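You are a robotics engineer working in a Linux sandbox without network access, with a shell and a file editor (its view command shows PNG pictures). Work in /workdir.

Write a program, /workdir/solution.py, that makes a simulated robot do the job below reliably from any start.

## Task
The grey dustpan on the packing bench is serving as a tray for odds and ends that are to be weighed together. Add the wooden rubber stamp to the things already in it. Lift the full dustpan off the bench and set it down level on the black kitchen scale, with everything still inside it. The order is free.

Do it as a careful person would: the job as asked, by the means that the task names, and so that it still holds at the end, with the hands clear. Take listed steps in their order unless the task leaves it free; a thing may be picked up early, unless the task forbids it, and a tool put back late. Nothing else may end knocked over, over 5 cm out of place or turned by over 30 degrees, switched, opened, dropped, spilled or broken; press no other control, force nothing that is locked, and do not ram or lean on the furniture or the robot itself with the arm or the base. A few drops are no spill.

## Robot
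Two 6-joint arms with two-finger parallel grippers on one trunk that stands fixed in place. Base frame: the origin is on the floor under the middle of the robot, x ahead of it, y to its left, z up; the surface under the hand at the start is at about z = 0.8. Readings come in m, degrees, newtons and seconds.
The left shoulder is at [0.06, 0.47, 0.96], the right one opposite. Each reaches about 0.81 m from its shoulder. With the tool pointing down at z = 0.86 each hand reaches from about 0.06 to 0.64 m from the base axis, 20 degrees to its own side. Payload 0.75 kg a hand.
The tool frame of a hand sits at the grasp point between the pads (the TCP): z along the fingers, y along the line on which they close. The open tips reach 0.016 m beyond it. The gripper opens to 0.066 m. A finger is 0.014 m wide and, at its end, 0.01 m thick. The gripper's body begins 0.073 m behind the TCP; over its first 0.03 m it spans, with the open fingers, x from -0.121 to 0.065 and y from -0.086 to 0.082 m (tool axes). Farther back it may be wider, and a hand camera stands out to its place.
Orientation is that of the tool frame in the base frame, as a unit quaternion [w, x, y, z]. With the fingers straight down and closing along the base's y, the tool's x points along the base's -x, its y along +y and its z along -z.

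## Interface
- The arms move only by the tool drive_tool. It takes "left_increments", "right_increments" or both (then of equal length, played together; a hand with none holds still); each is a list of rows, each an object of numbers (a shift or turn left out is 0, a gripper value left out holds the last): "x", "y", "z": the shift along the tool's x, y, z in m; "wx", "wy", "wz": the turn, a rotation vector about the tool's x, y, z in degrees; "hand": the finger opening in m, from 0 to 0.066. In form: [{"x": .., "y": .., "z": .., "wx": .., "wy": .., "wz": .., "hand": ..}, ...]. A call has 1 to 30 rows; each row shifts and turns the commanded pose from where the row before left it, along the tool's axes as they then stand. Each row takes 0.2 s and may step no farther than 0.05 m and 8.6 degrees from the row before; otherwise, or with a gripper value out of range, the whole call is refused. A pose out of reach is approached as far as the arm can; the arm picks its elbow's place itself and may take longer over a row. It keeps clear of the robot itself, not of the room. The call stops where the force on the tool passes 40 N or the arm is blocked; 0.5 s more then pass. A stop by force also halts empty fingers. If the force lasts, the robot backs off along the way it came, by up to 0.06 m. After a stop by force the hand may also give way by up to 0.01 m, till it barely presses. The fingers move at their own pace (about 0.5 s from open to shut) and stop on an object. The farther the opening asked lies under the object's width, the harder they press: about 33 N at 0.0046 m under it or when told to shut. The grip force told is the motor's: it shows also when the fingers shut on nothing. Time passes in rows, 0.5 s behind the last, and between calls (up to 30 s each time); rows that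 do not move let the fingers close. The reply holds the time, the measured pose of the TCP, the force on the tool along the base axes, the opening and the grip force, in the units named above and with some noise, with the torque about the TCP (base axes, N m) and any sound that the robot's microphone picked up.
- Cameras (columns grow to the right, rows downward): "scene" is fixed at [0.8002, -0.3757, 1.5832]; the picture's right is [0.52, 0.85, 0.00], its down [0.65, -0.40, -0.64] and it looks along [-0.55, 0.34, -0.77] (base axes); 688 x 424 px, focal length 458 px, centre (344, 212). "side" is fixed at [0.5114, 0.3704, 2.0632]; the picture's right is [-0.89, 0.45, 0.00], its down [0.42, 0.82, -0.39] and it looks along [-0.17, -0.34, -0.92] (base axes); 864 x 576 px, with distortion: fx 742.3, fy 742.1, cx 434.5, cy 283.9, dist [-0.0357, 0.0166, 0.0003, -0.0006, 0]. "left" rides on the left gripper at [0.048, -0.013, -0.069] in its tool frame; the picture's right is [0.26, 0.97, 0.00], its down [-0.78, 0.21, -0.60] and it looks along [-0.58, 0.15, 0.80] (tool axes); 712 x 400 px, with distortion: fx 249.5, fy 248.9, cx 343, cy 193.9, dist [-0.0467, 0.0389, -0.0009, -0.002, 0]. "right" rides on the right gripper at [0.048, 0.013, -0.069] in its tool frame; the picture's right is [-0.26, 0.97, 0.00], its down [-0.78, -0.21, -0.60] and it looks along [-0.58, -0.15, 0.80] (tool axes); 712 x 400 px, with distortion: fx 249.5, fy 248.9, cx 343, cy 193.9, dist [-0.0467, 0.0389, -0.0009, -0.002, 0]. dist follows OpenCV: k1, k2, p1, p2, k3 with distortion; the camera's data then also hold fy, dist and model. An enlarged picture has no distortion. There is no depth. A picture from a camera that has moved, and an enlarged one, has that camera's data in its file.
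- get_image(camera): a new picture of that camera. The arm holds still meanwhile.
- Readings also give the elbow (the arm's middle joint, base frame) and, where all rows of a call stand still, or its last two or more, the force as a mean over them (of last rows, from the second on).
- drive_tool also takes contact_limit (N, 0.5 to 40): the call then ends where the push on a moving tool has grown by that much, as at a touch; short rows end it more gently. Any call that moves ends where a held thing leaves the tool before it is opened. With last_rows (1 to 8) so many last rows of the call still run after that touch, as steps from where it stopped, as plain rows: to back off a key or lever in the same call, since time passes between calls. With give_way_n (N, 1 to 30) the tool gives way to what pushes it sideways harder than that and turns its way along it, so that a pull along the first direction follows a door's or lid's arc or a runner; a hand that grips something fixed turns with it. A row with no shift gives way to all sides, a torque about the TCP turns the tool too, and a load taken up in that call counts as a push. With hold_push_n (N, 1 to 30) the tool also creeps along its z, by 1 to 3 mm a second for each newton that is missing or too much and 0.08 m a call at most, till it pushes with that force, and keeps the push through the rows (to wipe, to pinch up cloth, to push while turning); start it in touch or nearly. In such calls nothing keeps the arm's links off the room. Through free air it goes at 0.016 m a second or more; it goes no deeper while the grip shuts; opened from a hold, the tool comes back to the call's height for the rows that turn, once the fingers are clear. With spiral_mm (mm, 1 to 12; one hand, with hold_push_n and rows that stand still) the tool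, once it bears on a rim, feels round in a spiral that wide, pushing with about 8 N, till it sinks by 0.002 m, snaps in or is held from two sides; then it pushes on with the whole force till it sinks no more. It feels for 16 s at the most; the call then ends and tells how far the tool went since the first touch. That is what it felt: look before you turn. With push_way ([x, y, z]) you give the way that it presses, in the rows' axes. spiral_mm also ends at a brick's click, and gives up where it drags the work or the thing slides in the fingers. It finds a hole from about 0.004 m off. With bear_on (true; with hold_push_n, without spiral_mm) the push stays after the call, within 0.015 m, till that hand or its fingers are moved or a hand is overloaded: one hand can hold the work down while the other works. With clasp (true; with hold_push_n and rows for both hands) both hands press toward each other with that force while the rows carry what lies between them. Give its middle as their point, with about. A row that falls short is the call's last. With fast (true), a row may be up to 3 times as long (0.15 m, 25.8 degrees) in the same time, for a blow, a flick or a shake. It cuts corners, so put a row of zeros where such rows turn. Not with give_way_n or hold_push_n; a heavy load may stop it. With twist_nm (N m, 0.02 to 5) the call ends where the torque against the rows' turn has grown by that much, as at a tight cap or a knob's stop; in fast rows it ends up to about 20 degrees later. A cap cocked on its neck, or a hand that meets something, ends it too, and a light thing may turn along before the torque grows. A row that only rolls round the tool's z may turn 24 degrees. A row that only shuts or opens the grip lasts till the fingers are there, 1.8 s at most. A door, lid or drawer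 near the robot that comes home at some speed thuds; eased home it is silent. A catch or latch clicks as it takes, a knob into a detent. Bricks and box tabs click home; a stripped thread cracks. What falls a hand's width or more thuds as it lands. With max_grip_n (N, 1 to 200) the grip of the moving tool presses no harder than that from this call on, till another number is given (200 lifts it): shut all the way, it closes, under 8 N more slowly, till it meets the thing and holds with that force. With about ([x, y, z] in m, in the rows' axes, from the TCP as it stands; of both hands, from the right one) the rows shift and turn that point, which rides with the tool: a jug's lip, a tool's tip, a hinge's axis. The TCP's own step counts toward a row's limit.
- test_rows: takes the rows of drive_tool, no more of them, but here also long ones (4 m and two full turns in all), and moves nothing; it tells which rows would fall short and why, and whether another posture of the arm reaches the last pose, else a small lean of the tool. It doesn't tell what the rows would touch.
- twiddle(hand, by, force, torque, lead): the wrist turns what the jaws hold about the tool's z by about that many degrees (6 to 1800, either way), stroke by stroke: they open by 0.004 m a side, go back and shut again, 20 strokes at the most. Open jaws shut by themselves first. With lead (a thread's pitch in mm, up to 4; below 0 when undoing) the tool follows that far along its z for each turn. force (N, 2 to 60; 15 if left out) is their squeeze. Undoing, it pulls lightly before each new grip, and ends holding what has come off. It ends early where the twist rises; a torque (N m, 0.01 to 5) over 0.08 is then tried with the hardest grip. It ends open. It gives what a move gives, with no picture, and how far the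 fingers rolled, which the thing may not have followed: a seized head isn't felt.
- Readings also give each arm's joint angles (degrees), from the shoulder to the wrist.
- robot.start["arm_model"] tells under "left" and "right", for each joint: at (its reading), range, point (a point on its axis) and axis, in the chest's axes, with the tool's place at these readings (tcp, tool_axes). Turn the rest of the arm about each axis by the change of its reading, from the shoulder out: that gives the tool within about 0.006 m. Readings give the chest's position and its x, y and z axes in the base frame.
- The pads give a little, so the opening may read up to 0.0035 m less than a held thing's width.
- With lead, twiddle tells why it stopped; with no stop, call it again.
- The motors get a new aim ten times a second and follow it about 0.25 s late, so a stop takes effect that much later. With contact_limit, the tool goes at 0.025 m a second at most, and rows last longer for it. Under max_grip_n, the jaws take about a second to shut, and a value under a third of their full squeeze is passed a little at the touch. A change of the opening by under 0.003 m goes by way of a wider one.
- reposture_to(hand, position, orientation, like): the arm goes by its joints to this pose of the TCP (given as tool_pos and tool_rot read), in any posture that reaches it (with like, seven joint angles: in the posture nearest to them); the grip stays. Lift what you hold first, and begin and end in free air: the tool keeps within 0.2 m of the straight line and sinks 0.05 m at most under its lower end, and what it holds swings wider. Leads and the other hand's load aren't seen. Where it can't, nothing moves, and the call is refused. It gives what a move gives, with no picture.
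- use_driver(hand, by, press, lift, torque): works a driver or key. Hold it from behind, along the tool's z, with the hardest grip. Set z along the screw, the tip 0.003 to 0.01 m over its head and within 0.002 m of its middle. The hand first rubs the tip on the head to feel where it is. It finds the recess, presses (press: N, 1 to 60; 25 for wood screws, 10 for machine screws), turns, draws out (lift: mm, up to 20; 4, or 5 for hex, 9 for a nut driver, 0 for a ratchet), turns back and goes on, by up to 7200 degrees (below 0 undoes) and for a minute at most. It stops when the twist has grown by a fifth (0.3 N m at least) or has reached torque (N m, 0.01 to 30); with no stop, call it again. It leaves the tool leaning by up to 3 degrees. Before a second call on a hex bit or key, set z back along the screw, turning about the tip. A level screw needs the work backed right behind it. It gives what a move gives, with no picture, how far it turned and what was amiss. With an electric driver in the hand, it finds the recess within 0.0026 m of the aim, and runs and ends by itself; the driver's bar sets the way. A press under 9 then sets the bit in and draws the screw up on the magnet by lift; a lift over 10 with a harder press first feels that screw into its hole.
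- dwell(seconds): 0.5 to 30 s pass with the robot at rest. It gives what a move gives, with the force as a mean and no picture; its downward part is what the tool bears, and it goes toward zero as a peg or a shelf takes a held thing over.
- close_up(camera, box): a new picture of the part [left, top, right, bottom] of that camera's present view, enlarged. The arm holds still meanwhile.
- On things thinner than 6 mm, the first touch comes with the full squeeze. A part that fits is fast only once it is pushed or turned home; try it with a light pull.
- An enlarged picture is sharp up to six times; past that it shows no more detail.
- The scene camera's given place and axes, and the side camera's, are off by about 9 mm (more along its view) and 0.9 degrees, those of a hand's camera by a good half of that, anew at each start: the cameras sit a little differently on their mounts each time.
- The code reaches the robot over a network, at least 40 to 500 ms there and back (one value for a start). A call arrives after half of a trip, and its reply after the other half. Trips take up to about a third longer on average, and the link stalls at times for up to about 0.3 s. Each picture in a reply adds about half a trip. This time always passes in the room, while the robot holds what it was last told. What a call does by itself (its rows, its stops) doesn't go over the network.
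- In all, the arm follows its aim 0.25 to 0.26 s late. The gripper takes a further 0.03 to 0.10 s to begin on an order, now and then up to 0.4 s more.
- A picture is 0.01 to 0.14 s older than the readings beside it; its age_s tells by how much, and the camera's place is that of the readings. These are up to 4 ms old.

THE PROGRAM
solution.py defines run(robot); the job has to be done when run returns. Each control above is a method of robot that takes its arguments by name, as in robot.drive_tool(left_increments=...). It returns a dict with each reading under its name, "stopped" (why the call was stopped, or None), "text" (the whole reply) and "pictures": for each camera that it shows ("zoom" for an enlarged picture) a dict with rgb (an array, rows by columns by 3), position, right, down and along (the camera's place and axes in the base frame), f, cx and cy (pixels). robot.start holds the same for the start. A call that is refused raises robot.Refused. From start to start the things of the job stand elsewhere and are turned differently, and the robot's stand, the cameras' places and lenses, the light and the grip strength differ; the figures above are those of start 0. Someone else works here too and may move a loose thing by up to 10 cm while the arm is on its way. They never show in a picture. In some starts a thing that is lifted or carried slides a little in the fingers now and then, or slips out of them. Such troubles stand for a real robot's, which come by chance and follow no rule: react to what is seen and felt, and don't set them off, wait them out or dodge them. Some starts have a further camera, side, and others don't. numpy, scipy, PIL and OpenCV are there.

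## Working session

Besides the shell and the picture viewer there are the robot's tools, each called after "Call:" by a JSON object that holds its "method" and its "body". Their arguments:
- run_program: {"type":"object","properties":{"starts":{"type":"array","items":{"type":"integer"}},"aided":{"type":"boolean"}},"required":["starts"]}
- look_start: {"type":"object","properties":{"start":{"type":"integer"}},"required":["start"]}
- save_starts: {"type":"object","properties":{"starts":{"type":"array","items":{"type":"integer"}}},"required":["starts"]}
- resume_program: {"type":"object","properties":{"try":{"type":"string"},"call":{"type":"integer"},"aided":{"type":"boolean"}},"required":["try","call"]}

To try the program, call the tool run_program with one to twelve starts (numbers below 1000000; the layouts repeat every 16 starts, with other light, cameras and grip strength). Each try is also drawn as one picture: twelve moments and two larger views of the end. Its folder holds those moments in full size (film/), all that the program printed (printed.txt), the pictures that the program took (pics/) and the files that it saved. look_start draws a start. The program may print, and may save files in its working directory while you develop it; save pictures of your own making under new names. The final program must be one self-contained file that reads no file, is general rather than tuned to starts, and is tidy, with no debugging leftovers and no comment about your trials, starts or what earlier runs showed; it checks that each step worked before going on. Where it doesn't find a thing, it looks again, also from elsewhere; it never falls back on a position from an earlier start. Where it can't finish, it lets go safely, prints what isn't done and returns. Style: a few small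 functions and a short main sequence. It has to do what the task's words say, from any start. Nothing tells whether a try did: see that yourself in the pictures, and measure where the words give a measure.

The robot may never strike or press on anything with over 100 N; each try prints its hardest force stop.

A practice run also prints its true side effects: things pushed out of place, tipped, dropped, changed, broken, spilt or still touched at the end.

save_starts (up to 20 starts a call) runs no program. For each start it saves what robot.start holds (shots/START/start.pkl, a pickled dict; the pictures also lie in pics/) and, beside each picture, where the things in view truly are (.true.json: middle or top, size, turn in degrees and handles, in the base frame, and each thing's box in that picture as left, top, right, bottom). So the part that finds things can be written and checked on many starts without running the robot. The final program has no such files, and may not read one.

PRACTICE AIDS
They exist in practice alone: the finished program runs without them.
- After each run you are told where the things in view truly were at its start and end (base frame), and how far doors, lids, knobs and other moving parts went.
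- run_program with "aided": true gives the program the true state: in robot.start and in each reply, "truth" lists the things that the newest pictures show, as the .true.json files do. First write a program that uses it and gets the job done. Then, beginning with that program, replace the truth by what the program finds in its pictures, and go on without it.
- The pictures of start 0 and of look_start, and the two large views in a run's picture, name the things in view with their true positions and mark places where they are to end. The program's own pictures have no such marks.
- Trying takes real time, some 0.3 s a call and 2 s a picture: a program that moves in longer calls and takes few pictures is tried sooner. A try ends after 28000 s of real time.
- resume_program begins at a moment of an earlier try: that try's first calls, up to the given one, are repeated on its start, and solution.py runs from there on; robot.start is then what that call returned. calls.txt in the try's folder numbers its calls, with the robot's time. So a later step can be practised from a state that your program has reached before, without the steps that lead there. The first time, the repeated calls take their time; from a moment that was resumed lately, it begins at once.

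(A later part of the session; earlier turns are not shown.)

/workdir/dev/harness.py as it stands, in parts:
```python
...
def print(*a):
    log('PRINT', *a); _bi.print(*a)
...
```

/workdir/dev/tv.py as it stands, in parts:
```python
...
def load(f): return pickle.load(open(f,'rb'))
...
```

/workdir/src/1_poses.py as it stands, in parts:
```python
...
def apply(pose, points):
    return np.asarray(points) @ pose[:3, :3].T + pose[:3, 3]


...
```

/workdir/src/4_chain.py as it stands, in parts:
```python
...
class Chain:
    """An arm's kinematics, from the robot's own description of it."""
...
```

```bash
cd /workdir && cat src/3_vision.py src/4_chain.py src/5_arm.py
```

```text
# ---------------------------------------------------------------- finding shapes in pictures

class View:
    """An undistorted picture with its camera's pose (x right, y down, z along)."""

    def __init__(self, picture):
        self.focal = np.array([picture['f'], picture.get('fy', picture['f'])])
        self.centre = np.array([picture['cx'], picture['cy']])
        self.pose = shift(*picture['position'])
        axes = np.c_[picture['right'], picture['down'], picture['along']]
        self.pose[:3, :3] = Rotation.from_matrix(axes).as_matrix()
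        rgb = np.asarray(picture['rgb'], np.uint8)
        self.usable = np.ones(rgb.shape[:2], np.uint8)
        if picture.get('dist') is not None:
            lens = np.array([[self.focal[0], 0, self.centre[0]], [0, self.focal[1], self.centre[1]], [0, 0, 1]])
            rgb, self.usable = (cv2.undistort(im, lens, np.array(picture['dist'], float)) for im in (rgb, self.usable))
        self.usable = cv2.erode(self.usable, np.ones((7, 7), np.uint8), borderValue=0)
        self.rgb = rgb
        self.channels = colour_channels(rgb)

    def project(self, points):
        local = apply(inv(self.pose), points)
        return self.centre + self.focal * local[..., :2] / np.maximum(local[..., 2:], 1e-3)

    def shows(self, pixels):
        return sample(self.usable, pixels, cv2.INTER_NEAREST) > 0

    def cover(self, pixels):
        """Leave out the part of the picture that these pixels span."""
        cv2.fillConvexPoly(self.usable, cv2.convexHull(np.clip(pixels, -2e4, 2e4).astype(np.int32)), 0)

    def outline(self, shape, pose):
        """A shape's outline in this picture: points (base frame), pixels, pixel normals, contrasts, weights."""
        points, normals, contrast = shape.outline(apply(inv(pose), self.pose[:3, 3]))
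        points = apply(pose, points)
        pixels = self.project(points)
        normals = (normals @ pose[:3, :3].T @ self.pose[:3, :3])[:, :2]
        size = norm(normals, axis=1)
        weights = size / np.maximum(norm(points - self.pose[:3, 3], axis=1), 0.02)
        shown = self.shows(pixels) & (size > 0)
        return points[shown], pixels[shown], normals[shown] / size[shown, None], contrast[shown], weights[shown] / weights.sum()


def sample(image, pixels, mode=cv2.INTER_LINEAR):
    grid = np.clip(pixels, -1e4, 1e4).astype(np.float32).reshape(len(pixels), -1, 2)
    return cv2.remap(image, grid, None, mode).reshape(pixels.shape[:-1])


def colour_channels(rgb):
    """Brightness and the likeness to the stamp's wood, scaled so that a clear edge is a step of about one."""
    logs = np.log(cv2.GaussianBlur(rgb.astype(np.float32), (0, 0), 0.7) + 12)
    warm, green = logs[..., 0] - logs[..., 2], logs[..., 1] - (logs[..., 0] + logs[..., 2]) / 2
    grey = (np.abs(warm) < 0.35) & (logs[..., 1] > 4.3)
    warm, green = warm - np.median(warm[grey]), green - np.median(green[grey])
    wood = np.clip(warm / 0.6, 0, 1) * np.clip(2 - np.abs(green - 0.03) / 0.09, 0, 1)
    return {'light': logs.mean(axis=2) / 0.15, 'wood': wood * 2}


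def edge_strength(view, shape, pixels, normals, contrast, offsets):
    """How much the picture looks like the shape's edge at these offsets along each normal, from 0 to 1."""
    image = view.channels[shape.channel]
    spots = pixels[:, None] + normals[:, None] * offsets[:, None]
    across, along = normals[:, None] * 1.0, normals[:, None, ::-1] * [1.0, -1.0]
    step = sum(sample(image, spots - across + k * along) - sample(image, spots + across + k * along) for k in (-1.5, 0, 1.5)) / 3
    side = sample(image, spots + along) - sample(image, spots - along)
    step = np.where(contrast[:, None] == 0, np.abs(step), step * contrast[:, None])
    step = np.maximum(step - np.abs(side), 0) * view.shows(spots)
    return step / (step + 0.35)


def match(view, shape, pose):
    """The share of the shape's visible outline that lies on edges of the picture."""
    _, pixels, normals, contrast, weights = view.outline(shape, pose)
    if weights.sum() < 0.15:
        return 0.0
    strength = edge_strength(view, shape, pixels, normals, contrast, np.array([-1.0, 0.0, 1.0])).max(axis=1)
    return float(strength @ weights / max(weights.sum(), 0.5))


def refine(view, shape, pose, spread, reaches=(12, 8, 5, 3, 2), prior=None):
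    """Pull a pose onto the edges in the picture. It stays near the prior within about the spread (a nudge)."""
    prior = pose if prior is None else prior
    for reach in reaches:
        points, pixels, normals, contrast, weights = view.outline(shape, pose)
        if len(points) < 12:
            break
        offsets = np.arange(-reach - 1, reach + 1.1, 0.5)
        strength = edge_strength(view, shape, pixels, normals, contrast, offsets)
        peak = (strength >= np.roll(strength, 1, 1)) & (strength >= np.roll(strength, -1, 1))
        strength = strength ** 2 * peak
        arms = points - pose[:3, 3]
        motions = [np.broadcast_to(axis, arms.shape) for axis in np.eye(3)] + [np.cross(np.radians(axis), arms) for axis in np.eye(3)]
        slopes = np.stack([((view.project(points + 1e-4 * m) - pixels) * normals).sum(axis=1) / 1e-4 for m in motions], axis=1)
        trust = 40 * weights / weights.sum()
        step = np.zeros(6)
        for width in reach * np.array([0.6, 0.5, 0.4, 0.35, 0.3, 0.3]) + 0.3:
            votes = strength * np.exp(-0.5 * ((offsets - (slopes @ step)[:, None]) / width) ** 2)
            total = votes.sum(axis=1)
            weighted = slopes.T * trust * total / (total + 0.15) / width ** 2
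            stiffness = 1 / np.asarray(spread) ** 2
            step = np.linalg.solve(weighted @ slopes + np.diag(stiffness),
                                   weighted @ (votes @ offsets / (total + 1e-9)) + stiffness * gap(pose, prior))
        pose = nudge(pose, step)
    return pose


def edge_maps(view, channel, blur):
    """For twelve directions, how near each pixel is to an edge that gets darker in that direction."""
    image = view.channels[channel]
    slope_x, slope_y = (cv2.Sobel(image, cv2.CV_32F, *order) / 4 * view.usable for order in ((1, 0), (0, 1)))
    size = np.hypot(slope_x, slope_y) + 1e-6
    maps = []
    for angle in np.radians(np.arange(0, 360, 30)):
        fit = np.clip(-(slope_x * np.cos(angle) + slope_y * np.sin(angle)) / size, 0, 1) ** 8 * size ** 2 / (size ** 2 + 0.15)
        fit = cv2.blur(fit.astype(np.float32), (3, 3))
        maps.append(cv2.GaussianBlur(cv2.dilate(fit, np.ones((blur | 1,) * 2, np.uint8)), (0, 0), blur / 2))
    signed = np.array(maps)
    either = np.maximum(signed, np.roll(signed, 6, axis=0))
    return np.concatenate([signed - 0.5 * signed.mean(axis=0), either - 0.5 * either.mean(axis=0)])


def search(view, shape, guesses, spread, tries=3000, keep=8, blur=5):
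    """The best pose within the spread (a nudge) of any of the guesses, and its match."""
    maps = edge_maps(view, shape.channel, blur)
    random = np.random.default_rng(0)
    spread = np.asarray(spread, float)
    found = []
    for guess in guesses:
        points, _, normals, contrast, weights = view.outline(shape, guess)
        if weights.sum() < 0.15:
            continue
        pick = np.searchsorted(np.cumsum(weights), (np.arange(80) + 0.5) / 80 * weights.sum())
        angle = np.degrees(np.arctan2(normals[pick, 1], normals[pick, 0])) + 180 * (contrast[pick] < 0)
        layer = np.round(angle / 30).astype(int) % 12 + 12 * (contrast[pick] == 0)
        steps = random.uniform(-1, 1, (tries, 6)) * spread
        for narrow in (0.25, 0.12, 0):
            turns = Rotation.from_rotvec(steps[:, 3:], degrees=True).as_matrix()
            pixels = view.project((points[pick] - guess[:3, 3]) @ turns.transpose(0, 2, 1) + guess[:3, 3] + steps[:, None, :3])
            columns, rows = np.clip(np.round(pixels), 0, [maps.shape[2] - 1, maps.shape[1] - 1]).astype(int).transpose(2, 0, 1)
            scores = (maps[layer, rows, columns] * view.usable[rows, columns]).mean(axis=1) * min(1, 2 * weights.sum())
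            best = steps[np.argsort(-scores)[:max(4, tries // 100)]]
            steps = np.clip(np.concatenate([best, np.repeat(best, 30, axis=0)]), -spread, spread)
            steps[len(best):] += random.normal(size=(30 * len(best), 6)) * spread * narrow
        found += [(scores.max(), nudge(guess, best[0]), guess)]
    found.sort(key=lambda entry: -entry[0])
    poses = [refine(view, shape, pose, spread + 1e-5, (1.5 * blur, blur, 3, 2, 2), guess) for _, pose, guess in found[:keep]]
    return max(((pose, match(view, shape, pose)) for pose in poses), key=lambda entry: entry[1], default=(None, 0.0))


# ---------------------------------------------------------------- the arms

class Chain:
    """An arm's kinematics, from the robot's own description of it."""

    def __init__(self, start, side):
        model = start['arm_model'][side]
        chest = shift(*start['chest position'])
        chest[:3, :3] = np.array(start['chest axes']).T
        self.used = [i for i, (low, high) in enumerate(model['range']) if high > low]
        self.at, self.limits, axes, points = (np.array(model[key], float)[self.used] for key in ('at', 'range', 'axis', 'point'))
        self.axes = axes @ chest[:3, :3].T / norm(axes, axis=1, keepdims=True)
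        self.points = apply(chest, points)
        self.tool = shift(*model['tcp'])
        self.tool[:3, :3] = Rotation.from_matrix(np.array(model['tool_axes']).T).as_matrix()
        self.tool = chest @ self.tool

    def forward(self, joints):
        """The tool's pose, and its nudge for one degree of each joint."""
        pose, axes, points = np.eye(4), [], []
        for axis, point, angle in zip(self.axes, self.points, joints - self.at):
            axes.append(pose[:3, :3] @ axis)
            points.append(apply(pose, point))
            pose = pose @ shift(*point) @ turn(*axis * angle) @ shift(*-point)
        pose = pose @ self.tool
        return pose, np.c_[np.cross(np.radians(axes), pose[:3, 3] - points), axes].T

    def solve(self, pose, joints):
        """The joint angles for a pose, found from those given; None if it is out of reach."""
        for _ in range(30):
            reached, slopes = self.forward(joints)
            miss = gap(reached, pose)
            if norm(miss[:3]) < 2e-4 and norm(miss[3:]) < 0.05:
                return joints
            step = np.linalg.lstsq(slopes, miss, rcond=None)[0]
            joints = np.clip(joints + step * min(1, 25 / np.abs(step).max()), *self.limits.T)
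        return None


DOWN = turn(y=180)
STAND_OFF = 0.09


class Arm:
    """One arm with its gripper and its hand camera."""

    def __init__(self, robot, side):
        self.robot, self.side, self.reply = robot, side, robot.start
        self.chain = chain = Chain(robot.start, side)
        self.shoulder, self.wrist = chain.points[1], apply(inv(chain.tool), chain.points[4])
        self.length = norm(np.diff(chain.points[[1, 2, 4]], axis=0), axis=1).sum()
        self.brightest = robot.start['pictures'][side]['rgb']
        self.mount = inv(self.pose()) @ View(robot.start['pictures'][side]).pose
        self.rest = shift(0.24, self.shoulder[1], BENCH + 0.33) @ turn(y=-30) @ DOWN
        self.rest_joints = chain.solve(self.rest, chain.at)

    def pose(self):
        w, x, y, z = self.reply[self.side + '_tool_rot']
        pose = shift(*self.reply[self.side + '_tool_pos'])
        pose[:3, :3] = Rotation.from_quat([x, y, z, w]).as_matrix()
        return pose

    def opening(self):
        return self.reply[self.side + '_gripper_width']

    def holds(self):
        return self.opening() > 0.0015 and self.reply[self.side + '_gripper_force'] > 5

    def twist(self, pose):
        """By how much the hand is turned away from the arm's own direction."""
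        outward = pose[:2, 3] - self.shoulder[:2]
        return np.degrees(np.arccos(np.clip(-pose[:2, 0] @ outward / norm(pose[:2, 0]) / norm(outward), -1, 1)))

    def reaches(self, poses, margin=0.022):
        """Whether the arm gets to these poses in turn, neither stretched out nor near a joint's limit."""
        if any(norm(apply(pose, self.wrist) - self.shoulder) > self.length - margin for pose in poses):
            return False
        joints = self.rest_joints
        for pose in poses:
            joints = self.chain.solve(pose, joints) if self.twist(pose) < 100 else None
            if joints is None or np.abs(joints[:, None] - self.chain.limits).min() < 10:
                return False
        return True

    def drive(self, rows, **options):
        for first in range(0, len(rows), 30):
            self.reply = self.robot.drive_tool(**{self.side + '_increments': rows[first:first + 30]}, **options)
            if self.reply['stopped']:
                raise Setback(f"the {self.side} arm was stopped: {self.reply['stopped']}")

    def glide(self, target, pace=0.03):
        """One straight move toward a pose, by about this far a row."""
        pose = self.pose()
        whole = gap(pose, target)
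        count = int(max(norm(whole[:3]) / pace, norm(whole[3:]) / (200 * pace))) + 1
        rows = []
        for _ in range(count):
            step = gap(np.eye(4), inv(pose) @ nudge(pose, whole / count))
            rows.append(dict(zip(('x', 'y', 'z', 'wx', 'wy', 'wz'), step.tolist())))
            pose = nudge(pose, whole / count)
        self.drive(rows)

    def move(self, target, pace=0.03, tolerance=0.005):
        """Go to a pose, and make up for what the soft joints leave of the way."""
        for _ in range(7):
            self.glide(target, pace)
            miss = gap(self.pose(), target)
            if norm(miss[:3]) < tolerance and norm(miss[3:]) < 300 * tolerance:
                return

    def grip(self, opening):
        self.drive([{'hand': opening}])

    def touch_down(self, push):
        """Sink straight down until what is held bears with so many newtons on what is under it."""
        for _ in range(4):
            height = self.pose()[2, 3]
            self.drive([{}] * 18, hold_push_n=push, push_way=(-self.pose()[2, :3]).tolist())
            if height - self.pose()[2, 3] < 0.02:
                return

    def travel(self, target):
        """Go to a pose by way of the free air over the bench, leaving and arriving along the fingers."""
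        here = self.pose()
        height = max(BENCH + 0.17, min(here[2, 3], target[2, 3]))
        for pose in (here, target):
            if pose[2, 3] < height - 0.02:
                self.glide(pose @ shift(z=(height - pose[2, 3]) / min(pose[2, 2], -0.5)), 0.02)
        self.move(target, tolerance=0.008)

    def park(self):
        if norm(gap(self.pose(), self.rest)[:3]) > 0.03:
            self.travel(self.rest)

    def look(self):
        """A picture of the wide open hand's camera, placed by where the fingers appear, and with them left out.
        The black fingers show best in the brightest of all such pictures so far."""
        picture = self.robot.get_image(camera=self.side)['pictures'][self.side]
        self.brightest = np.maximum(self.brightest, picture['rgb'])
        view = View(picture)
        tool = view.pose @ inv(self.mount)
        seen, quality = search(View({**picture, 'rgb': self.brightest}), FINGERS, [tool] * 6, spread(0.012, 0.012, 0.7, 0.7), blur=7)
        if quality > 0.6:
            view.pose = tool @ inv(seen) @ view.pose
        corners = np.array([(0.010, 0.031, 0.018), (-0.004, 0.031, 0.018), (0.019, 0.061, -0.03), (-0.02, 0.036, -0.03)])
        for side in (-1, 1):
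            tips, roots = view.project(apply(tool, corners * [1, side, 1])).reshape(2, 2, 2)
            view.cover(np.r_[tips, tips + 20 * (roots - tips)])
        return view
```

```bash
cd /workdir && cat src/6_find.py src/7_steps.py
```

```text
# ---------------------------------------------------------------- finding the things on the bench

WORK_AREA = np.array(box((0.2, 0.62), (-0.56, 0.42), (BENCH, BENCH + 0.08)))
FOUND = 0.5


def spread(sideways, up, lean, spin):
    return np.array([sideways, sideways, up, lean, lean, spin])


def close_view(robot, camera, points):
    """An enlarged picture of a fixed camera that takes in these points."""
    whole = View(robot.start['pictures'][camera])
    size = np.array(whole.usable.shape[::-1])
    pixels = whole.project(points)
    low = np.clip(pixels.min(axis=0), 0, size - 60)
    high = np.clip(pixels.max(axis=0), low + 60, size)
    return View(robot.close_up(camera=camera, box=[int(v) for v in (*low, *high)])['pictures']['zoom'])


def along_ray(view, point, height):
    """The point at this height on the camera's line of sight through the given one."""
    eye = view.pose[:3, 3]
    return eye + (point - eye) * (height - eye[2]) / (point[2] - eye[2])


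def at_rest(view, pose, like):
    """A fitted pose with the height and lean of a thing that rests: a picture tells little of how far off it is."""
    return placed(along_ray(view, pose[:3, 3], like[2, 3]), turn(z=gap(like, pose)[5]) @ like)


def misjudged(view, pose, error):
    """A pose with an error (a nudge) in height and lean added to it, on the same line of sight."""
    return placed(along_ray(view, pose[:3, 3], pose[2, 3] + error[2]), nudge(pose, error))


def bench_grid(yaws):
    return [shift(x, y, BENCH) @ turn(z=a) for x in (0.32, 0.42, 0.52) for y in np.arange(-0.4, 0.31, 0.1) for a in yaws]


def find_scale(view, lean):
    """The scale's pose. Its outline doesn't tell at which end the button is; the controls have to show."""
    pose, quality = search(view, SCALE, bench_grid(range(0, 180, 30)), spread(0.05, 0.01 * lean, 0.6 * lean, 15), tries=1000)
    if pose is not None:
        pose, quality = search(view, SCALE, [pose, pose @ turn(z=180)] * 2, spread(0.012, 0.008 * lean, 0.5 * lean, 2), tries=1000)
    if quality > FOUND and match(view, CONTROLS, pose) > 0.15 + match(view, CONTROLS, pose @ turn(z=180)):
        return at_rest(view, pose, shift(z=BENCH) @ turn(z=yaw(pose)))


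def find_pan(view, lean):
    pose, quality = search(view, PAN, bench_grid((-30, 0, 30)), spread(0.05, 0.012, 1.5 * lean, 15), tries=1500)
    if pose is not None:
        pose, quality = search(view, PAN, [pose] * 4, spread(0.02, 0.015, 8, 8))
    if quality > FOUND:
        return at_rest(view, pose, shift(z=BENCH) @ turn(z=yaw(pose)))


def wooden_spots(view, cell=0.04):
    """Places on the bench where something of the stamp's colour shows."""
    rows, columns = np.nonzero((view.channels['wood'] > 1) & (view.usable > 0))
    rays = np.c_[(np.c_[columns, rows] - view.centre) / view.focal, np.ones(len(rows))] @ view.pose[:3, :3].T
    depths = (BENCH + 0.03 - view.pose[2, 3]) / np.minimum(rays[:, 2], -0.1)
    spots = view.pose[:3, 3] + rays * depths[:, None]
    areas = (depths / view.focal[0]) ** 2 * np.all((spots > WORK_AREA[0]) & (spots < WORK_AREA[-1]), axis=1)
    owner = np.unique(np.floor(spots[:, :2] / cell), axis=0, return_inverse=True)[1].ravel()
    return [spots[owner == i].mean(axis=0) for i in np.nonzero(np.bincount(owner, areas) > 2.5e-4)[0]]


def stamp_guesses(spot):
    """The ways in which the stamp can rest around a spot: upright, on a long side, or on an end."""
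    upright = [shift(*spot[:2], BENCH + KNOB_HEIGHT) @ turn(z=a) for a in range(0, 180, 30)]
    lying = [shift(*spot[:2], BENCH + height) @ turn(z=a) @ fallen @ shift(z=0.03)
             for height, fallen in ((KNOB, turn(x=90)), (0.024, turn(y=105))) for a in range(0, 360, 30)]
    return upright + lying


def find_stamp(view, lean):
    guesses = [guess for spot in wooden_spots(view) for guess in stamp_guesses(spot)]
    pose, quality = search(view, STAMP, guesses, spread(0.025, 0.01, 2 + 2 * lean, 15), tries=500, keep=16, blur=3)
    if quality > FOUND:
        return at_rest(view, pose, min(guesses, key=lambda guess: norm(gap(guess, pose)[3:])))


class Thing:
    """Where a thing is, and by how much each fixed camera misjudges its height and lean."""

    def __init__(self, name, shape, finder):
        self.name, self.shape, self.finder = name, shape, finder
        self.pose, self.errors = None, {}


class Lookout:
    """Keeps track of the things, as far as it can with one camera, the first in its list, so that their poses agree."""

    def __init__(self, robot, arms):
        self.robot, self.arms = robot, arms
        self.cameras = [camera for camera in ('scene', 'side') if camera in robot.start['pictures']]
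        self.pan, self.scale = Thing('dustpan', PAN, find_pan), Thing('scale', SCALE, find_scale)
        self.stamp = Thing('stamp', STAMP, find_stamp)

    def view_of(self, thing, margin=0.05):
        points = apply(thing.pose, thing.shape.corners)[:, None] + box(*[(-margin, margin)] * 3)
        view = close_view(self.robot, self.cameras[0], points.reshape(-1, 3))
        if thing is self.scale and self.pan.pose is not None:
            view.cover(view.project(apply(self.pan.pose, PAN.corners)))
        return view

    def follow(self, thing, hanging=False):
        """Look for a thing around where it should be, and tell whether it shows. A pose farther off has to fit clearly better."""
        view, error = self.view_of(thing), thing.errors.get(self.cameras[0])
        guess = thing.pose if error is None else misjudged(view, thing.pose, error)
        seen, quality = search(view, thing.shape, [guess] * 5, spread(0.035, 0.015, 6 if hanging else 2, 10))
        if error is not None:
            near = search(view, thing.shape, [guess] * 2, spread(0.012, 0.006 if hanging else 0.002, 0.7, 3), tries=1000)
            seen, quality = near if near[1] > quality - 0.04 else (seen, quality)
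        if quality <= FOUND * min(1, 2 * view.outline(thing.shape, guess)[-1].sum()):
            return False
        if hanging and error is not None:
            thing.pose = misjudged(view, seen, -error)
        else:
            thing.pose = at_rest(view, seen, thing.pose)
            thing.errors.setdefault(self.cameras[0], gap(thing.pose, seen) * [0, 0, 1, 1, 1, 0])
        return True

    def spot(self, thing, view, lean=1):
        """Look for a thing all over the bench, and tell whether it shows. The camera may lean so far from its word."""
        pose = thing.finder(view, lean)
        if pose is not None:
            thing.pose = pose
            self.follow(thing)
        return pose is not None

    def locate(self, thing):
        return thing.pose is not None and self.follow(thing) or self.spot(thing, close_view(self.robot, self.cameras[0], WORK_AREA))

    def find(self, thing):
        """Look for a thing from one place after another: with the fixed cameras, then with the hands' cameras."""
        if self.locate(thing) or any(self.spot(thing, close_view(self.robot, camera, WORK_AREA)) for camera in self.cameras[1:]):
            return
        for x, y, arm in itertools.product((0.3, 0.4), (0.28, 0.08), self.arms):
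            arm.grip(WIDE_OPEN)
            arm.travel(shift(x, np.copysign(y, arm.shoulder[1]), BENCH + 0.28) @ DOWN)
            view = arm.look()
            arm.park()
            if self.spot(thing, view, 5):
                return
        raise Setback(f'the {thing.name} is nowhere to be seen')

    def survey(self):
        """With the arms out of the way, find all three things."""
        for arm in self.arms:
            arm.park()
        for _ in range(len(self.cameras)):
            if self.locate(self.pan) and self.locate(self.scale):
                break
            self.cameras.append(self.cameras.pop(0))
        else:
            self.find(self.pan)
            self.find(self.scale)
        over_scale = np.all(np.abs((inv(self.scale.pose) @ self.pan.pose)[:2, 3]) < SCALE.corners.max(axis=0)[:2])
        view = View(self.robot.start['pictures'][self.cameras[0]])
        self.pan.pose = at_rest(view, self.pan.pose, level(self.pan.pose, BENCH + SCALE_TOP * over_scale))
        self.find(self.stamp)

    def stamp_in_pan(self):
        x, y, _ = apply(inv(self.pan.pose) @ self.stamp.pose, [0, 0, -0.04])
        return abs(x) < 0.085 and abs(y) < 0.12

    def pan_on_scale(self):
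        miss = gap(WEIGHING_PLACE, inv(self.scale.pose) @ self.pan.pose)
        return abs(miss[0]) < 0.025 and -0.015 < miss[1] < 0.02 and abs(miss[5]) < 10

    def load_colours(self, cell=0.002):
        """How much of the pan's floor is covered by things of each strong hue, in square metres."""
        floor = pan_floor((-0.078, 0.088), (-0.12, 0.12), cell)
        colours = sample_colours(self.view_of(self.pan), apply(self.pan.pose, floor))
        hue, saturation, _ = cv2.cvtColor(colours / np.median(colours, axis=(0, 1)), cv2.COLOR_RGB2HSV).reshape(-1, 3).T
        return np.bincount(np.round(hue[saturation > 0.4] / 30).astype(int) % 12, minlength=12) * cell ** 2


def pan_floor(xs, ys, cell):
    return np.stack(np.meshgrid(np.arange(*xs, cell), np.arange(*ys, cell), PAN_FLOOR + 0.004), axis=-1)[:, :, 0]


def sample_colours(view, points):
    pixels = view.project(points)
    return np.stack([sample(view.rgb[..., i].astype(np.float32), pixels) for i in range(3)], axis=-1)


# ---------------------------------------------------------------- the steps of the job

WEIGHING_PLACE = shift(0, 0.047, SCALE_TOP)  # off the middle, so that the pan doesn't rest on the tare button
STAMP_LIFT = 0.072
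PAN_LIFT = 0.055
HAND_BODY = np.array(box(np.linspace(-0.121, 0.065, 7), np.linspace(-0.086, 0.086, 7), [-0.073]))
OPEN_FINGERS = np.array(box([0], (-0.04, 0.04), [0.016]) + box((-0.015, 0.015), (-0.055, 0.055), [-0.03]))


def plan(arms, pose, grasps, places, allowed=lambda tool: True):
    """The cheapest way for one arm to take a thing and put it down. Grasps and places come as (cost, pose)."""
    options = [(grasp_cost + place_cost + 0.05 * arm.twist(pose @ grasp), arm, grasp, place)
               for (grasp_cost, grasp), arm in itertools.product(grasps, arms) for place_cost, place in places]
    for _, arm, grasp, place in sorted(options, key=lambda option: option[0]):
        ends = pose @ grasp, place @ grasp
        way = [step for end in ends for step in (end @ shift(z=-STAND_OFF), end, shift(z=STAMP_LIFT) @ end)]
        if allowed(ends[1]) and arm.reaches(way):
            return arm, grasp, place
    raise Setback('no arm reaches both the thing and its place')


def take(arm, thing, grasp, last_look, opening, widths):
    """Close in on a thing by what the hand's camera shows of it, and grip it."""
    pose, aim = thing.pose, thing.pose @ grasp
    arm.grip(WIDE_OPEN)
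    arm.look()
    arm.travel(aim @ shift(z=-last_look - 0.06))
    leeways = spread(0.05, 0.025, 7, 10), spread(0.014, 0.014, 3.5, 3.5), spread(0.007, 0.007, 2.5, 2.5)
    for leeway, distance in zip(leeways, (last_look + 0.025, last_look, None)):
        pose, quality = search(arm.look(), thing.shape, [pose] * 8, leeway)
        if quality < 0.45:
            raise Setback(f'the {thing.name} is not where it was seen')
        wanted = pose @ grasp
        aim = wanted if arm.reaches([wanted], 0.008) else placed(wanted[:3, 3], aim)
        if distance:
            arm.move(aim @ shift(z=-distance), 0.012)
    arm.grip(opening)
    arm.move(aim, 0.01, 0.003)
    arm.grip(0)
    if not widths[0] < arm.opening() < widths[1]:
        raise Setback(f'the fingers missed the {thing.name}')


def check_hold(arm, thing):
    if not arm.holds():
        raise Setback(f'the {thing.name} slipped out of the fingers')


def set_down(arm, push, opening):
    """Rest what the hand holds on what is under it, open the fingers and draw them back."""
    if arm.holds():
        arm.touch_down(push)
    arm.grip(opening)
    arm.glide(arm.pose() @ shift(z=-0.06), 0.012)


def clear_of(pan, points):
    """Whether these points of the hand stay above the pan with its load, and above the bench."""
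    x, y, z = apply(inv(pan), points).T
    return np.all(z > np.where((np.abs(x + 0.04) < 0.18) & (np.abs(y) < 0.13), 0.056, 0.002))


def stamp_grasps(stamp, pan):
    """Ways to grip the knob from above. The farther the hand leans, the more it costs."""
    axis = stamp[:3, 2]
    if axis[2] > 0.7:
        leans = itertools.product(range(-180, 180, 15), [0], range(0, 46, 5))
    else:
        along = np.degrees(np.arctan2(axis[1], axis[0]))
        leans = itertools.product((along, along + 180), range(-30, 31, 10), range(-30, 41, 10))
    knob = shift(*stamp[:2, 3], max(stamp[2, 3], BENCH + 0.023))
    tools = [knob @ turn(z=heading) @ turn(x=roll) @ turn(y=-pitch) @ DOWN for heading, roll, pitch in leans]
    return [(tilt(tool @ DOWN), inv(stamp) @ tool) for tool in tools if clear_of(pan, apply(tool, np.r_[HAND_BODY, OPEN_FINGERS]))]


def room_in_pan(view, pan, cell=0.002):
    """Points of the pan's floor (in its frame), and how far each is from the walls and from what lies there.
    The back and the right side are left free for the hand that will carry the pan."""
    floor = pan_floor((-0.044, 0.072), (-0.076, 0.12), cell)
    colours = np.log(cv2.medianBlur(sample_colours(view, apply(pan, floor)).astype(np.uint8), 7) + 12.0)
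    warm, light = colours[..., 0] - colours[..., 2], colours.mean(axis=2)
    taken = (np.abs(warm - np.median(warm)) > 0.2) | (cv2.morphologyEx(light, cv2.MORPH_TOPHAT, np.ones((19, 19))) > 0.25)
    free = 1 - cv2.morphologyEx(taken.astype(np.uint8), cv2.MORPH_OPEN, np.ones((4, 4)))
    return floor, cell * cv2.distanceTransform(np.pad(free, 1), cv2.DIST_L2, 5)[1:-1, 1:-1]


def stamp_places(view, pan, stamp):
    """The best free place in the pan for each way of turning the stamp. The tighter it is, the more it costs."""
    floor, room = room_in_pan(view, pan)
    cell = floor[0, 1, 0] - floor[0, 0, 0]
    cells = np.stack(np.meshgrid(*map(np.arange, room.shape[::-1])), axis=-1)
    places = []
    for angle in range(-180, 180, 15):
        turned = placed([0, 0, 0], turn(z=angle) @ stamp)
        footprint = apply(turned, STAMP.corners[::25])[:, :2] @ pan[:2, :2] / cell
        crowding = np.mean([np.exp(-sample(room, cells + corner) / 0.008) for corner in footprint], axis=0)
        best = np.unravel_index(crowding.argmin(), room.shape)
        spot = apply(pan, [*floor[best][:2], PAN_FLOOR + stamp[2, 3] - BENCH])
        places.append((300 * crowding[best] + 0.02 * abs(angle), placed(spot, turned)))
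    return places


def add_stamp(lookout):
    stamp, pan = lookout.stamp, lookout.pan
    places = stamp_places(lookout.view_of(pan), pan.pose, stamp.pose)
    arm, grasp, place = plan(lookout.arms, stamp.pose, stamp_grasps(stamp.pose, pan.pose), places,
                             lambda tool: clear_of(pan.pose, apply(tool, HAND_BODY)))
    spot = inv(pan.pose) @ place

    def bring(goal):
        arm.move(nudge(arm.pose(), gap(stamp.pose, goal)), 0.015)
        stamp.pose = goal
        check_hold(arm, stamp)

    take(arm, stamp, grasp, 0.03, WIDE_OPEN, (0.022, 0.04))
    lookout.follow(stamp)
    bring(shift(z=STAMP_LIFT) @ stamp.pose)
    for _ in range(3):
        bring(shift(z=STAMP_LIFT) @ pan.pose @ spot)
        lookout.locate(pan)
        lookout.follow(stamp)
        if norm(gap(stamp.pose, pan.pose @ spot)[:2]) < 0.012:
            break
    bring(shift(z=0.015) @ pan.pose @ spot)
    set_down(arm, 2, 0.06)
    stamp.pose = pan.pose @ spot


def pan_grasps():
    """Ways to grip the back wall beside the handle, near the centre of mass. Held by the handle, the full pan tips forward."""
    return [(abs(lean - 15), shift(-0.0807, -0.04 * side, 0.025) @ turn(z=90 * side) @ turn(y=-lean) @ DOWN)
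            for side in (1, -1) for lean in range(5, 26, 5)]


def carry_pan(lookout):
    """Carry the pan onto the scale, or beside it for the other arm if no arm reaches all the way."""
    stamp, pan, scale = lookout.stamp, lookout.pan, lookout.scale
    places = [(0, scale.pose @ WEIGHING_PLACE)] + [(400 * y, scale.pose @ shift(0, y)) for y in np.arange(0.3, 0.42, 0.02)]
    arm, grasp, place = plan(lookout.arms, pan.pose, pan_grasps(), places)
    spot, load = inv(scale.pose) @ place, inv(pan.pose) @ stamp.pose

    def bring(goal, tolerance):
        arm.move(goal @ inv(pan.pose) @ arm.pose(), 0.012, tolerance)
        pan.pose = goal
        check_hold(arm, pan)

    take(arm, pan, grasp, 0.06, 0.024, (0.0015, 0.008))
    lookout.locate(pan)
    lookout.locate(scale)
    bring(level(pan.pose, BENCH + PAN_LIFT), 0.008)
    for _ in range(6):
        lookout.follow(pan, hanging=True)
        if norm(gap(pan.pose, scale.pose)[:2]) > 0.2:
            lookout.locate(scale)
        way = gap(pan.pose, scale.pose @ spot)
        if norm(way[:2]) < 0.015:
            break
        bring(level(nudge(pan.pose, way * min(1, 0.16 / norm(way[:2]))), BENCH + PAN_LIFT), 0.008)
    bring(shift(z=0.012) @ scale.pose @ spot, 0.005)
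    set_down(arm, 4, 0.026)
    pan.pose, stamp.pose = scale.pose @ spot, scale.pose @ spot @ load


def run(robot):
    arms = [Arm(robot, 'right'), Arm(robot, 'left')]
    lookout = Lookout(robot, arms)
    for _ in range(14):
        try:
            lookout.survey()
            log('load', (lookout.load_colours() * 1e4).round())
            if not lookout.stamp_in_pan():
                add_stamp(lookout)
            elif not lookout.pan_on_scale():
                carry_pan(lookout)
            else:
                print('Done: the dustpan is on the scale, with the stamp in it.')
                return
        except (Setback, robot.Refused) as setback:
            print(f'Looking again, since {setback}.')
            lookout.stamp.pose = None
            for arm in arms:
                if arm.pose()[2, 3] < BENCH + 0.2:
                    set_down(arm, 3, min(arm.opening() + 0.026, WIDE_OPEN))
    print('Not done.')
```

```bash
cd /workdir && cat dev/harness.py dev/sm.py dev/lg.sh; ls dev runs
```

```text
# ================================================================ DEV HARNESS
import pickle as _pk, time as _time, builtins as _bi, traceback as _tb
np.set_printoptions(precision=3, suppress=True, linewidth=220)
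_LOG = None
_FITS = []
_S = dict(truth=[], pic=None, t=0.0, calls=0)
def log(*a):
    _bi.print(f"[{_S['calls']:3d} {_S['t']:5.1f}]", *a, file=_LOG, flush=True)
def _name(shape):
    return {id(PAN): 'pan', id(SCALE): 'scale', id(STAMP): 'stamp', id(CONTROLS): 'display'}.get(id(shape), 'other')
def _fmt(p):
    if p is None: return 'None'
    return '(%.0f %.0f %.0f | %.1f %.1f %.1f)' % (*(p[:3, 3] * 1e3), *gap(np.eye(4), p)[3:])
def _truth(kind):
    nm = {'pan': 'dustpan', 'scale': 'kitchen scale', 'stamp': 'rubber stamp'}.get(kind)
    out = ''
    for t in _S['truth']:
        if t['name'] == nm:
            if 'top' in t: out += ' top%s' % t['top']
            else: out += ' yaw %s tilt %s z%s' % (t.get('yaw'), t.get('tilt'), t.get('foot_top_z')) + (' h%s' % t['handles'][0] if 'handles' in t else ' c%s' % t.get('centre'))
    return out and ' TRUE' + out
_search = search
def search(view, shape, guesses, spread, *a, **k):
    t = _time.process_time(); pose, q = _search(view, shape, guesses, spread, *a, **k)
    n = _name(shape)
    d = '' if pose is None or len(guesses) > 12 or not len(guesses) else ' d%s' % np.round(gap(guesses[0], pose) * [1e3, 1e3, 1e3, 1, 1, 1], 0).astype(int)
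    log(f"  fit {n} {getattr(view,'tag','')} q={q:.2f} {_fmt(pose) if n != 'other' else ''}{d} {_time.process_time() - t:.1f}s{_truth(n)}")
    if n != 'other' or q < 0.6:
        _FITS.append(dict(shape=n, call=_S['calls'], tag=getattr(view, 'tag', ''), jpg=cv2.imencode('.png', view.rgb)[1], usable=cv2.imencode('.png', view.usable)[1], pose=view.pose, focal=view.focal, centre=view.centre,
                          guess=guesses[0] if len(guesses) else None, spread=np.array(spread), fit=pose, q=q, truth=_S['truth']))
    return pose, q
_vinit = View.__init__
def _vi(self, picture):
    _vinit(self, picture); self.tag = _S['pic']
View.__init__ = _vi
class _Robot:
    def __init__(s, r): s._r = r; s.start = r.start; s.Refused = r.Refused
    def __getattr__(s, n):
        f = getattr(s._r, n)
        def call(**k):
            r = f(**k); _S['calls'] += 1
            _S['t'] = r.get('clock', _S['t'])
            if r.get('pictures'): _S['truth'] = r.get('truth', []); _S['pic'] = k.get('camera')
            if r['stopped']: log('STOPPED', r['stopped'])
            return r
        return call
def _wrap(cls, name, after):
    f = getattr(cls, name)
    def g(self, *a, **k):
        c = _S['calls']; p = self.pose()
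        r = f(self, *a, **k); after(self, p, _S['calls'] - c, *a); return r
    setattr(cls, name, g)
def _st(a): return f"w={a.opening():.4f} g={a.reply[a.side+'_gripper_force']} F={a.reply[a.side+'_force']}"
_wrap(Arm, 'move', lambda a, p, n, t, *r: log(f"{a.side} move {_fmt(t @ DOWN)} n={n} miss={np.round(gap(t, a.pose()) * [1e3,1e3,1e3,1,1,1],1)} {_st(a)}"))
_wrap(Arm, 'grip', lambda a, p, n, w: log(f"{a.side} grip {w} moved={np.round(gap(p, a.pose()) * [1e3,1e3,1e3,1,1,1],1)} {_st(a)}"))
_wrap(Arm, 'touch_down', lambda a, p, n, *r: log(f"{a.side} touch moved={np.round(gap(p, a.pose()) * [1e3,1e3,1e3,1,1,1],1)} {_st(a)} {a.reply['text'][:0]}"))
_CMD = {}
_JL = []
_drive = Arm.drive
def _dr(self, rows, **k):
    c = _CMD.setdefault(self.side, self.pose())
    q0 = np.array(self.reply[self.side + '_joint angles'])[self.chain.used]; t0 = self.reply['clock']
    for r in rows: c = c @ shift(r.get('x', 0), r.get('y', 0), r.get('z', 0)) @ turn(r.get('wx', 0), r.get('wy', 0), r.get('wz', 0))
    _CMD[self.side] = c
    try: _drive(self, rows, **k)
    finally:
        q = np.array(self.reply[self.side + '_joint angles'])[self.chain.used]
        _JL.append(dict(side=self.side, call=_S['calls'], cmd=c, pose=self.pose(), q=q, q0=q0, t0=t0, t=self.reply['clock'], n=len(rows), k=k, F=self.reply[self.side + '_force'], text=self.reply['text'], w=self.opening()))
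    if 'hold_push_n' in k and _S['truth']:
        self.robot.get_image(camera='scene'); log('   after touch', _truth('stamp' if self.opening() > 0.026 else 'pan'))
Arm.drive = _dr
_glide = Arm.glide
def _gl(self, target, *a, **k):
    _glide(self, target, *a, **k); _JL[-1]['target'] = target
Arm.glide = _gl
_plan = plan
def plan(arms, pose, *a, **k):
    t = _time.process_time(); r = _plan(arms, pose, *a, **k)
    log(f"plan {r[0].side} tool {_fmt(pose @ r[1] @ DOWN)} -> {_fmt(r[2] @ r[1] @ DOWN)} place {_fmt(r[2])} {_time.process_time() - t:.1f}s"); return r
def print(*a):
    log('PRINT', *a); _bi.print(*a)
_run = run
def run(robot):
    global _LOG
    _LOG = open('log.txt', 'w'); _S['truth'] = robot.start.get('truth', [])
    try: _run(_Robot(robot))
    except Exception: log(_tb.format_exc()); raise
    finally: _pk.dump(_FITS, open('fits.pkl', 'wb')); _pk.dump((_JL, {k: v for k, v in robot.start.items() if k != 'pictures'}), open('moves.pkl', 'wb'))
import re,sys,glob
for d in sorted(glob.glob('/workdir/runs/'+sys.argv[1]+'*')):
    L=open(d+'/log.txt').read().split('\n'); q={}
    for l in L:
        m=re.search(r'fit (\w+) (\w+) q=([\d.]+)',l)
        if m: q.setdefault(m[1]+('H' if m[2] in('left','right') else ''),[]).append(float(m[3]))
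    plans=''.join(re.search(r'plan (\w)',l)[1].upper() for l in L if ' plan ' in l)
    tl=[int(m[1]) for l in L if 'fit pan s' in l for m in [re.search(r'tilt (\d+)',l)] if m]
    miss=[(l[1:4].strip(),round(max(abs(float(x)) for x in re.search(r'miss=\[([^\]]*)',l)[1].split()[:3]))) for l in L if 'miss=' in l]
    print(d[-14:].split('/')[-1],L[-2][:11],plans,' '.join(f'{k}{min(v):.2f}' for k,v in q.items()),'side' if any(' side q' in l for l in L) else '','tilt',max(tl or [0]),'miss',[m for m in miss if m[1]>8])
    for l in L:
        if ('PRINT' in l and 'Done:' not in l) or 'Error' in l: print('    ',re.sub(r'\(the readings.*|; the commanded.*|Looking again, since|arm was stopped: stopped','',l)[:140])
    if len(sys.argv)>2: print('    ',*[re.sub(r'\s+',' ',l[l.index('load')+4:]).replace('.','') for l in L if 'load' in l][::len(plans) or 1])
#!/bin/sh
# compact log: lg.sh run from to
awk -v a=$2 -v b=$3 '{n=substr($0,2,3)+0} n>=a && n<=b' /workdir/runs/$1/log.txt | grep -v "fit other" | sed -e 's/ z\[[^]]*\]//' -e 's/ F=\[[^,]*,[^,]*,/ Fz/' -e 's/ [0-9.]*s TRUE/ T/' -e 's/  */ /g' -e 's/(the readings are.*//' -e 's/; the commanded pose.*//' -e 's/0\.0*\([0-9]\{3,4\}\)/&/g' | cut -c1-${4:-170}
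dev:
ba.py
base.py
e1.py
e2.py
e3.py
e4.py
fitf.py
fv.py
geom.py
harness.py
kin.py
lg.sh
lib.py
models.py
mont.py
mv.py
mv2.py
pm.py
shapedata.pkl
sm.py
t1.py
t10.py
t11.py
t12.py
t2.py
t3.py
t4.py
t5.py
t6.py
t7.py
t8.py
t9.py
tune.py
tv.py
vision.py
x0.py
x1.py

runs:
002_start0
003_start0
004_start10
004_start4
004_start7
005_start21
005_start3
006_start0
006_start11
006_start4
007_start10
007_start11
007_start4
008_start10
008_start11
008_start4
009_start10
010_start10
010_start11
010_start4
013_start15
013_start18
013_start25
013_start32
013_start39
013_start44
013_start46
013_start5
```

```bash
cd /workdir && cat dev/lib.py | head -40; cat > dev/t13.py <<'E'
import pickle,glob,sys,numpy as np
sys.path.insert(0,'/workdir/dev')
from lib import *
np.set_printoptions(precision=3,suppress=True,linewidth=200)
for d in sorted(glob.glob('/workdir/runs/'+sys.argv[1]+'*')):
    JL,st=pickle.load(open(d+'/moves.pkl','rb'))
    ch={s:Chain(st,s) for s in('left','right')}
    print(d.split('/')[-1])
    prev=None
    seg=[]
    def flush():
        global seg
        if not seg: return
        j=seg[0]; c=ch[j['side']]
        sh=c.points[1]; wr=apply(inv(c.tool),c.points[4]); L=norm(np.diff(c.points[[1,2,4]],axis=0),axis=1).sum()
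        sl=[L-norm(apply(k['pose'],wr)-sh) for k in seg]
        print('  ',j['side'],'call',j['call'],'n',len(seg),'tcp',j['pose'][:3,3],'hd %.3f'%norm((j['pose'][:3,3]-sh)[:2]),'slack %.3f min %.3f'%(sl[0],min(sl)),'q',j['q'].round(), 'maxF %.0f'%max(norm(k['F']) for k in seg),'maxlag %.3f'%max(norm(k['cmd'][:3,3]-k['pose'][:3,3]) for k in seg), 'stop' if any('stopped' in k['text'][:200] for k in seg) else '')
        seg=[]
    for j in JL:
        if 0.0015<j['w']<0.008 : seg.append(j)
        else: flush()
    flush()
E
python3 dev/t13.py 01
```

```text
import pickle,glob,sys,json,time,os
for f in sorted(glob.glob('/workdir/src/*.py')): exec(compile(open(f).read(),f,'exec'))
exec('\n'.join(l for l in open('/workdir/dev/tv.py').read().split('\n') if not l.startswith("for f in ('geom'")))
010_start10
   right call 56 n 16 tcp [0.317 0.064 0.822] hd 0.593 slack 0.071 min 0.066 q [ 63.  45.  68.   7.  50. -27.] maxF 20 maxlag 0.073 
010_start11
   left call 55 n 9 tcp [0.319 0.222 0.818] hd 0.359 slack 0.280 min 0.192 q [ 38.  13. 126.  19.  32. -70.] maxF 16 maxlag 0.032 
   right call 93 n 11 tcp [0.303 0.02  0.824] hd 0.547 slack 0.104 min 0.096 q [ 60.  39.  80.  14.  49. -35.] maxF 21 maxlag 0.028 
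   right call 133 n 9 tcp [ 0.292 -0.237  0.849] hd 0.328 slack 0.302 min 0.294 q [ 35.   5. 131.  28.  39. -75.] maxF 16 maxlag 0.031 
   right call 174 n 9 tcp [ 0.269 -0.261  0.849] hd 0.296 slack 0.329 min 0.289 q [ 35.   0. 137.  26.  38. -71.] maxF 15 maxlag 0.045 
010_start4
   left call 52 n 9 tcp [0.37  0.221 0.828] hd 0.398 slack 0.239 min 0.157 q [ 30.  18. 117.  28.  39. -69.] maxF 19 maxlag 0.036 
   right call 88 n 5 tcp [0.348 0.009 0.827] hd 0.559 slack 0.094 min 0.089 q [ 55.  40.  76.  13.  50. -36.] maxF 15 maxlag 0.030 
   right call 117 n 4 tcp [ 0.338 -0.006  0.825] hd 0.540 slack 0.113 min 0.109 q [ 55.  37.  82.  14.  47. -37.] maxF 17 maxlag 0.088 
   right call 147 n 3 tcp [ 0.335 -0.005  0.828] hd 0.540 slack 0.113 min 0.109 q [ 56.  37.  82.  14.  47. -35.] maxF 11 maxlag 0.089 
   right call 172 n 11 tcp [ 0.329 -0.01   0.825] hd 0.533 slack 0.121 min 0.114 q [ 56.  36.  85.  13.  46. -34.] maxF 20 maxlag 0.093 
013_start15
   right call 59 n 6 tcp [0.322 0.154 0.816] hd 0.677 slack 0.006 min 0.000 q [ 64.  67.  27.  12.  63. -28.] maxF 38 maxlag 0.152 
   right call 90 n 6 tcp [0.323 0.145 0.816] hd 0.669 slack 0.012 min 0.005 q [ 63.  64.  34.  14.  60. -33.] maxF 37 maxlag 0.217 
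   right call 121 n 10 tcp [0.325 0.136 0.816] hd 0.661 slack 0.002 min -0.000 q [ 63.  70.  20.  11.  73. -32.] maxF 35 maxlag 0.374 
   right call 163 n 5 tcp [0.326 0.122 0.817] hd 0.649 slack 0.013 min 0.006 q [ 62.  63.  35.  13.  66. -37.] maxF 37 maxlag 0.430 
   right call 193 n 10 tcp [0.338 0.12  0.816] hd 0.652 slack 0.008 min 0.001 q [ 61.  65.  30.  13.  69. -40.] maxF 29 maxlag 0.462 
013_start18
   right call 57 n 10 tcp [0.367 0.064 0.819] hd 0.616 slack 0.062 min 0.053 q [ 57.  48.  64.  13.  47. -39.] maxF 21 maxlag 0.057 
013_start25
   right call 56 n 6 tcp [0.368 0.101 0.815] hd 0.649 slack 0.028 min 0.021 q [ 58.  58.  46.  16.  56. -42.] maxF 34 maxlag 0.120 
   right call 88 n 4 tcp [0.364 0.093 0.816] hd 0.640 slack 0.035 min 0.030 q [ 58.  56.  50.  16.  54. -41.] maxF 17 maxlag 0.212 
   right call 117 n 5 tcp [0.365 0.089 0.816] hd 0.637 slack 0.027 min 0.020 q [ 58.  57.  46.  11.  60. -37.] maxF 16 maxlag 0.312 
   right call 152 n 6 tcp [0.366 0.084 0.816] hd 0.633 slack 0.026 min 0.019 q [ 58.  58.  45.  12.  62. -40.] maxF 29 maxlag 0.429 
   right call 185 n 5 tcp [0.369 0.086 0.816] hd 0.636 slack 0.027 min 0.020 q [ 58.  57.  46.  12.  60. -41.] maxF 15 maxlag 0.520 
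   right call 219 n 6 tcp [0.366 0.082 0.816] hd 0.631 slack 0.031 min 0.023 q [ 58.  56.  48.  12.  59. -41.] maxF 16 maxlag 0.613 
   right call 250 n 4 tcp [0.368 0.087 0.816] hd 0.636 slack 0.028 min 0.021 q [ 58.  57.  46.  12.  60. -39.] maxF 12 maxlag 0.704 
   right call 285 n 4 tcp [0.365 0.08  0.816] hd 0.629 slack 0.033 min 0.026 q [ 58.  56.  49.  12.  59. -38.] maxF 24 maxlag 0.742 
   right call 322 n 11 tcp [0.36  0.083 0.816] hd 0.629 slack 0.035 min 0.028 q [ 58.  55.  50.  11.  58. -37.] maxF 29 maxlag 0.715 
013_start32
   left call 54 n 9 tcp [0.318 0.185 0.816] hd 0.384 slack 0.245 min 0.138 q [ 42.  18. 118.  19.  38. -65.] maxF 18 maxlag 0.027 
   right call 103 n 9 tcp [ 0.295 -0.042  0.814] hd 0.488 slack 0.165 min 0.156 q [ 59.  30.  98.   9.  38. -41.] maxF 20 maxlag 0.030 
013_start39
   right call 65 n 10 tcp [0.32  0.092 0.818] hd 0.619 slack 0.054 min 0.047 q [ 61.  50.  60.  16.  50. -40.] maxF 24 maxlag 0.040 
013_start44
   right call 58 n 11 tcp [0.318 0.109 0.82 ] hd 0.634 slack 0.026 min 0.018 q [ 65.  57.  45.   5.  62. -26.] maxF 21 maxlag 0.075 
013_start46
   right call 56 n 12 tcp [0.322 0.091 0.816] hd 0.619 slack 0.043 min 0.036 q [ 62.  53.  55.  11.  56. -33.] maxF 28 maxlag 0.039 
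013_start5
   left call 61 n 7 tcp [0.373 0.22  0.829] hd 0.400 slack 0.242 min 0.166 q [ 30.  18. 117.  28.  37. -74.] maxF 18 maxlag 0.028 
   right call 94 n 2 tcp [0.338 0.022 0.821] hd 0.565 slack 0.096 min 0.089 q [ 59.  41.  77.   7.  46. -34.] maxF 15 maxlag 0.030 
   right call 125 n 9 tcp [0.342 0.017 0.821] hd 0.563 slack 0.099 min 0.089 q [ 58.  40.  78.   7.  45. -34.] maxF 22 maxlag 0.037 
```

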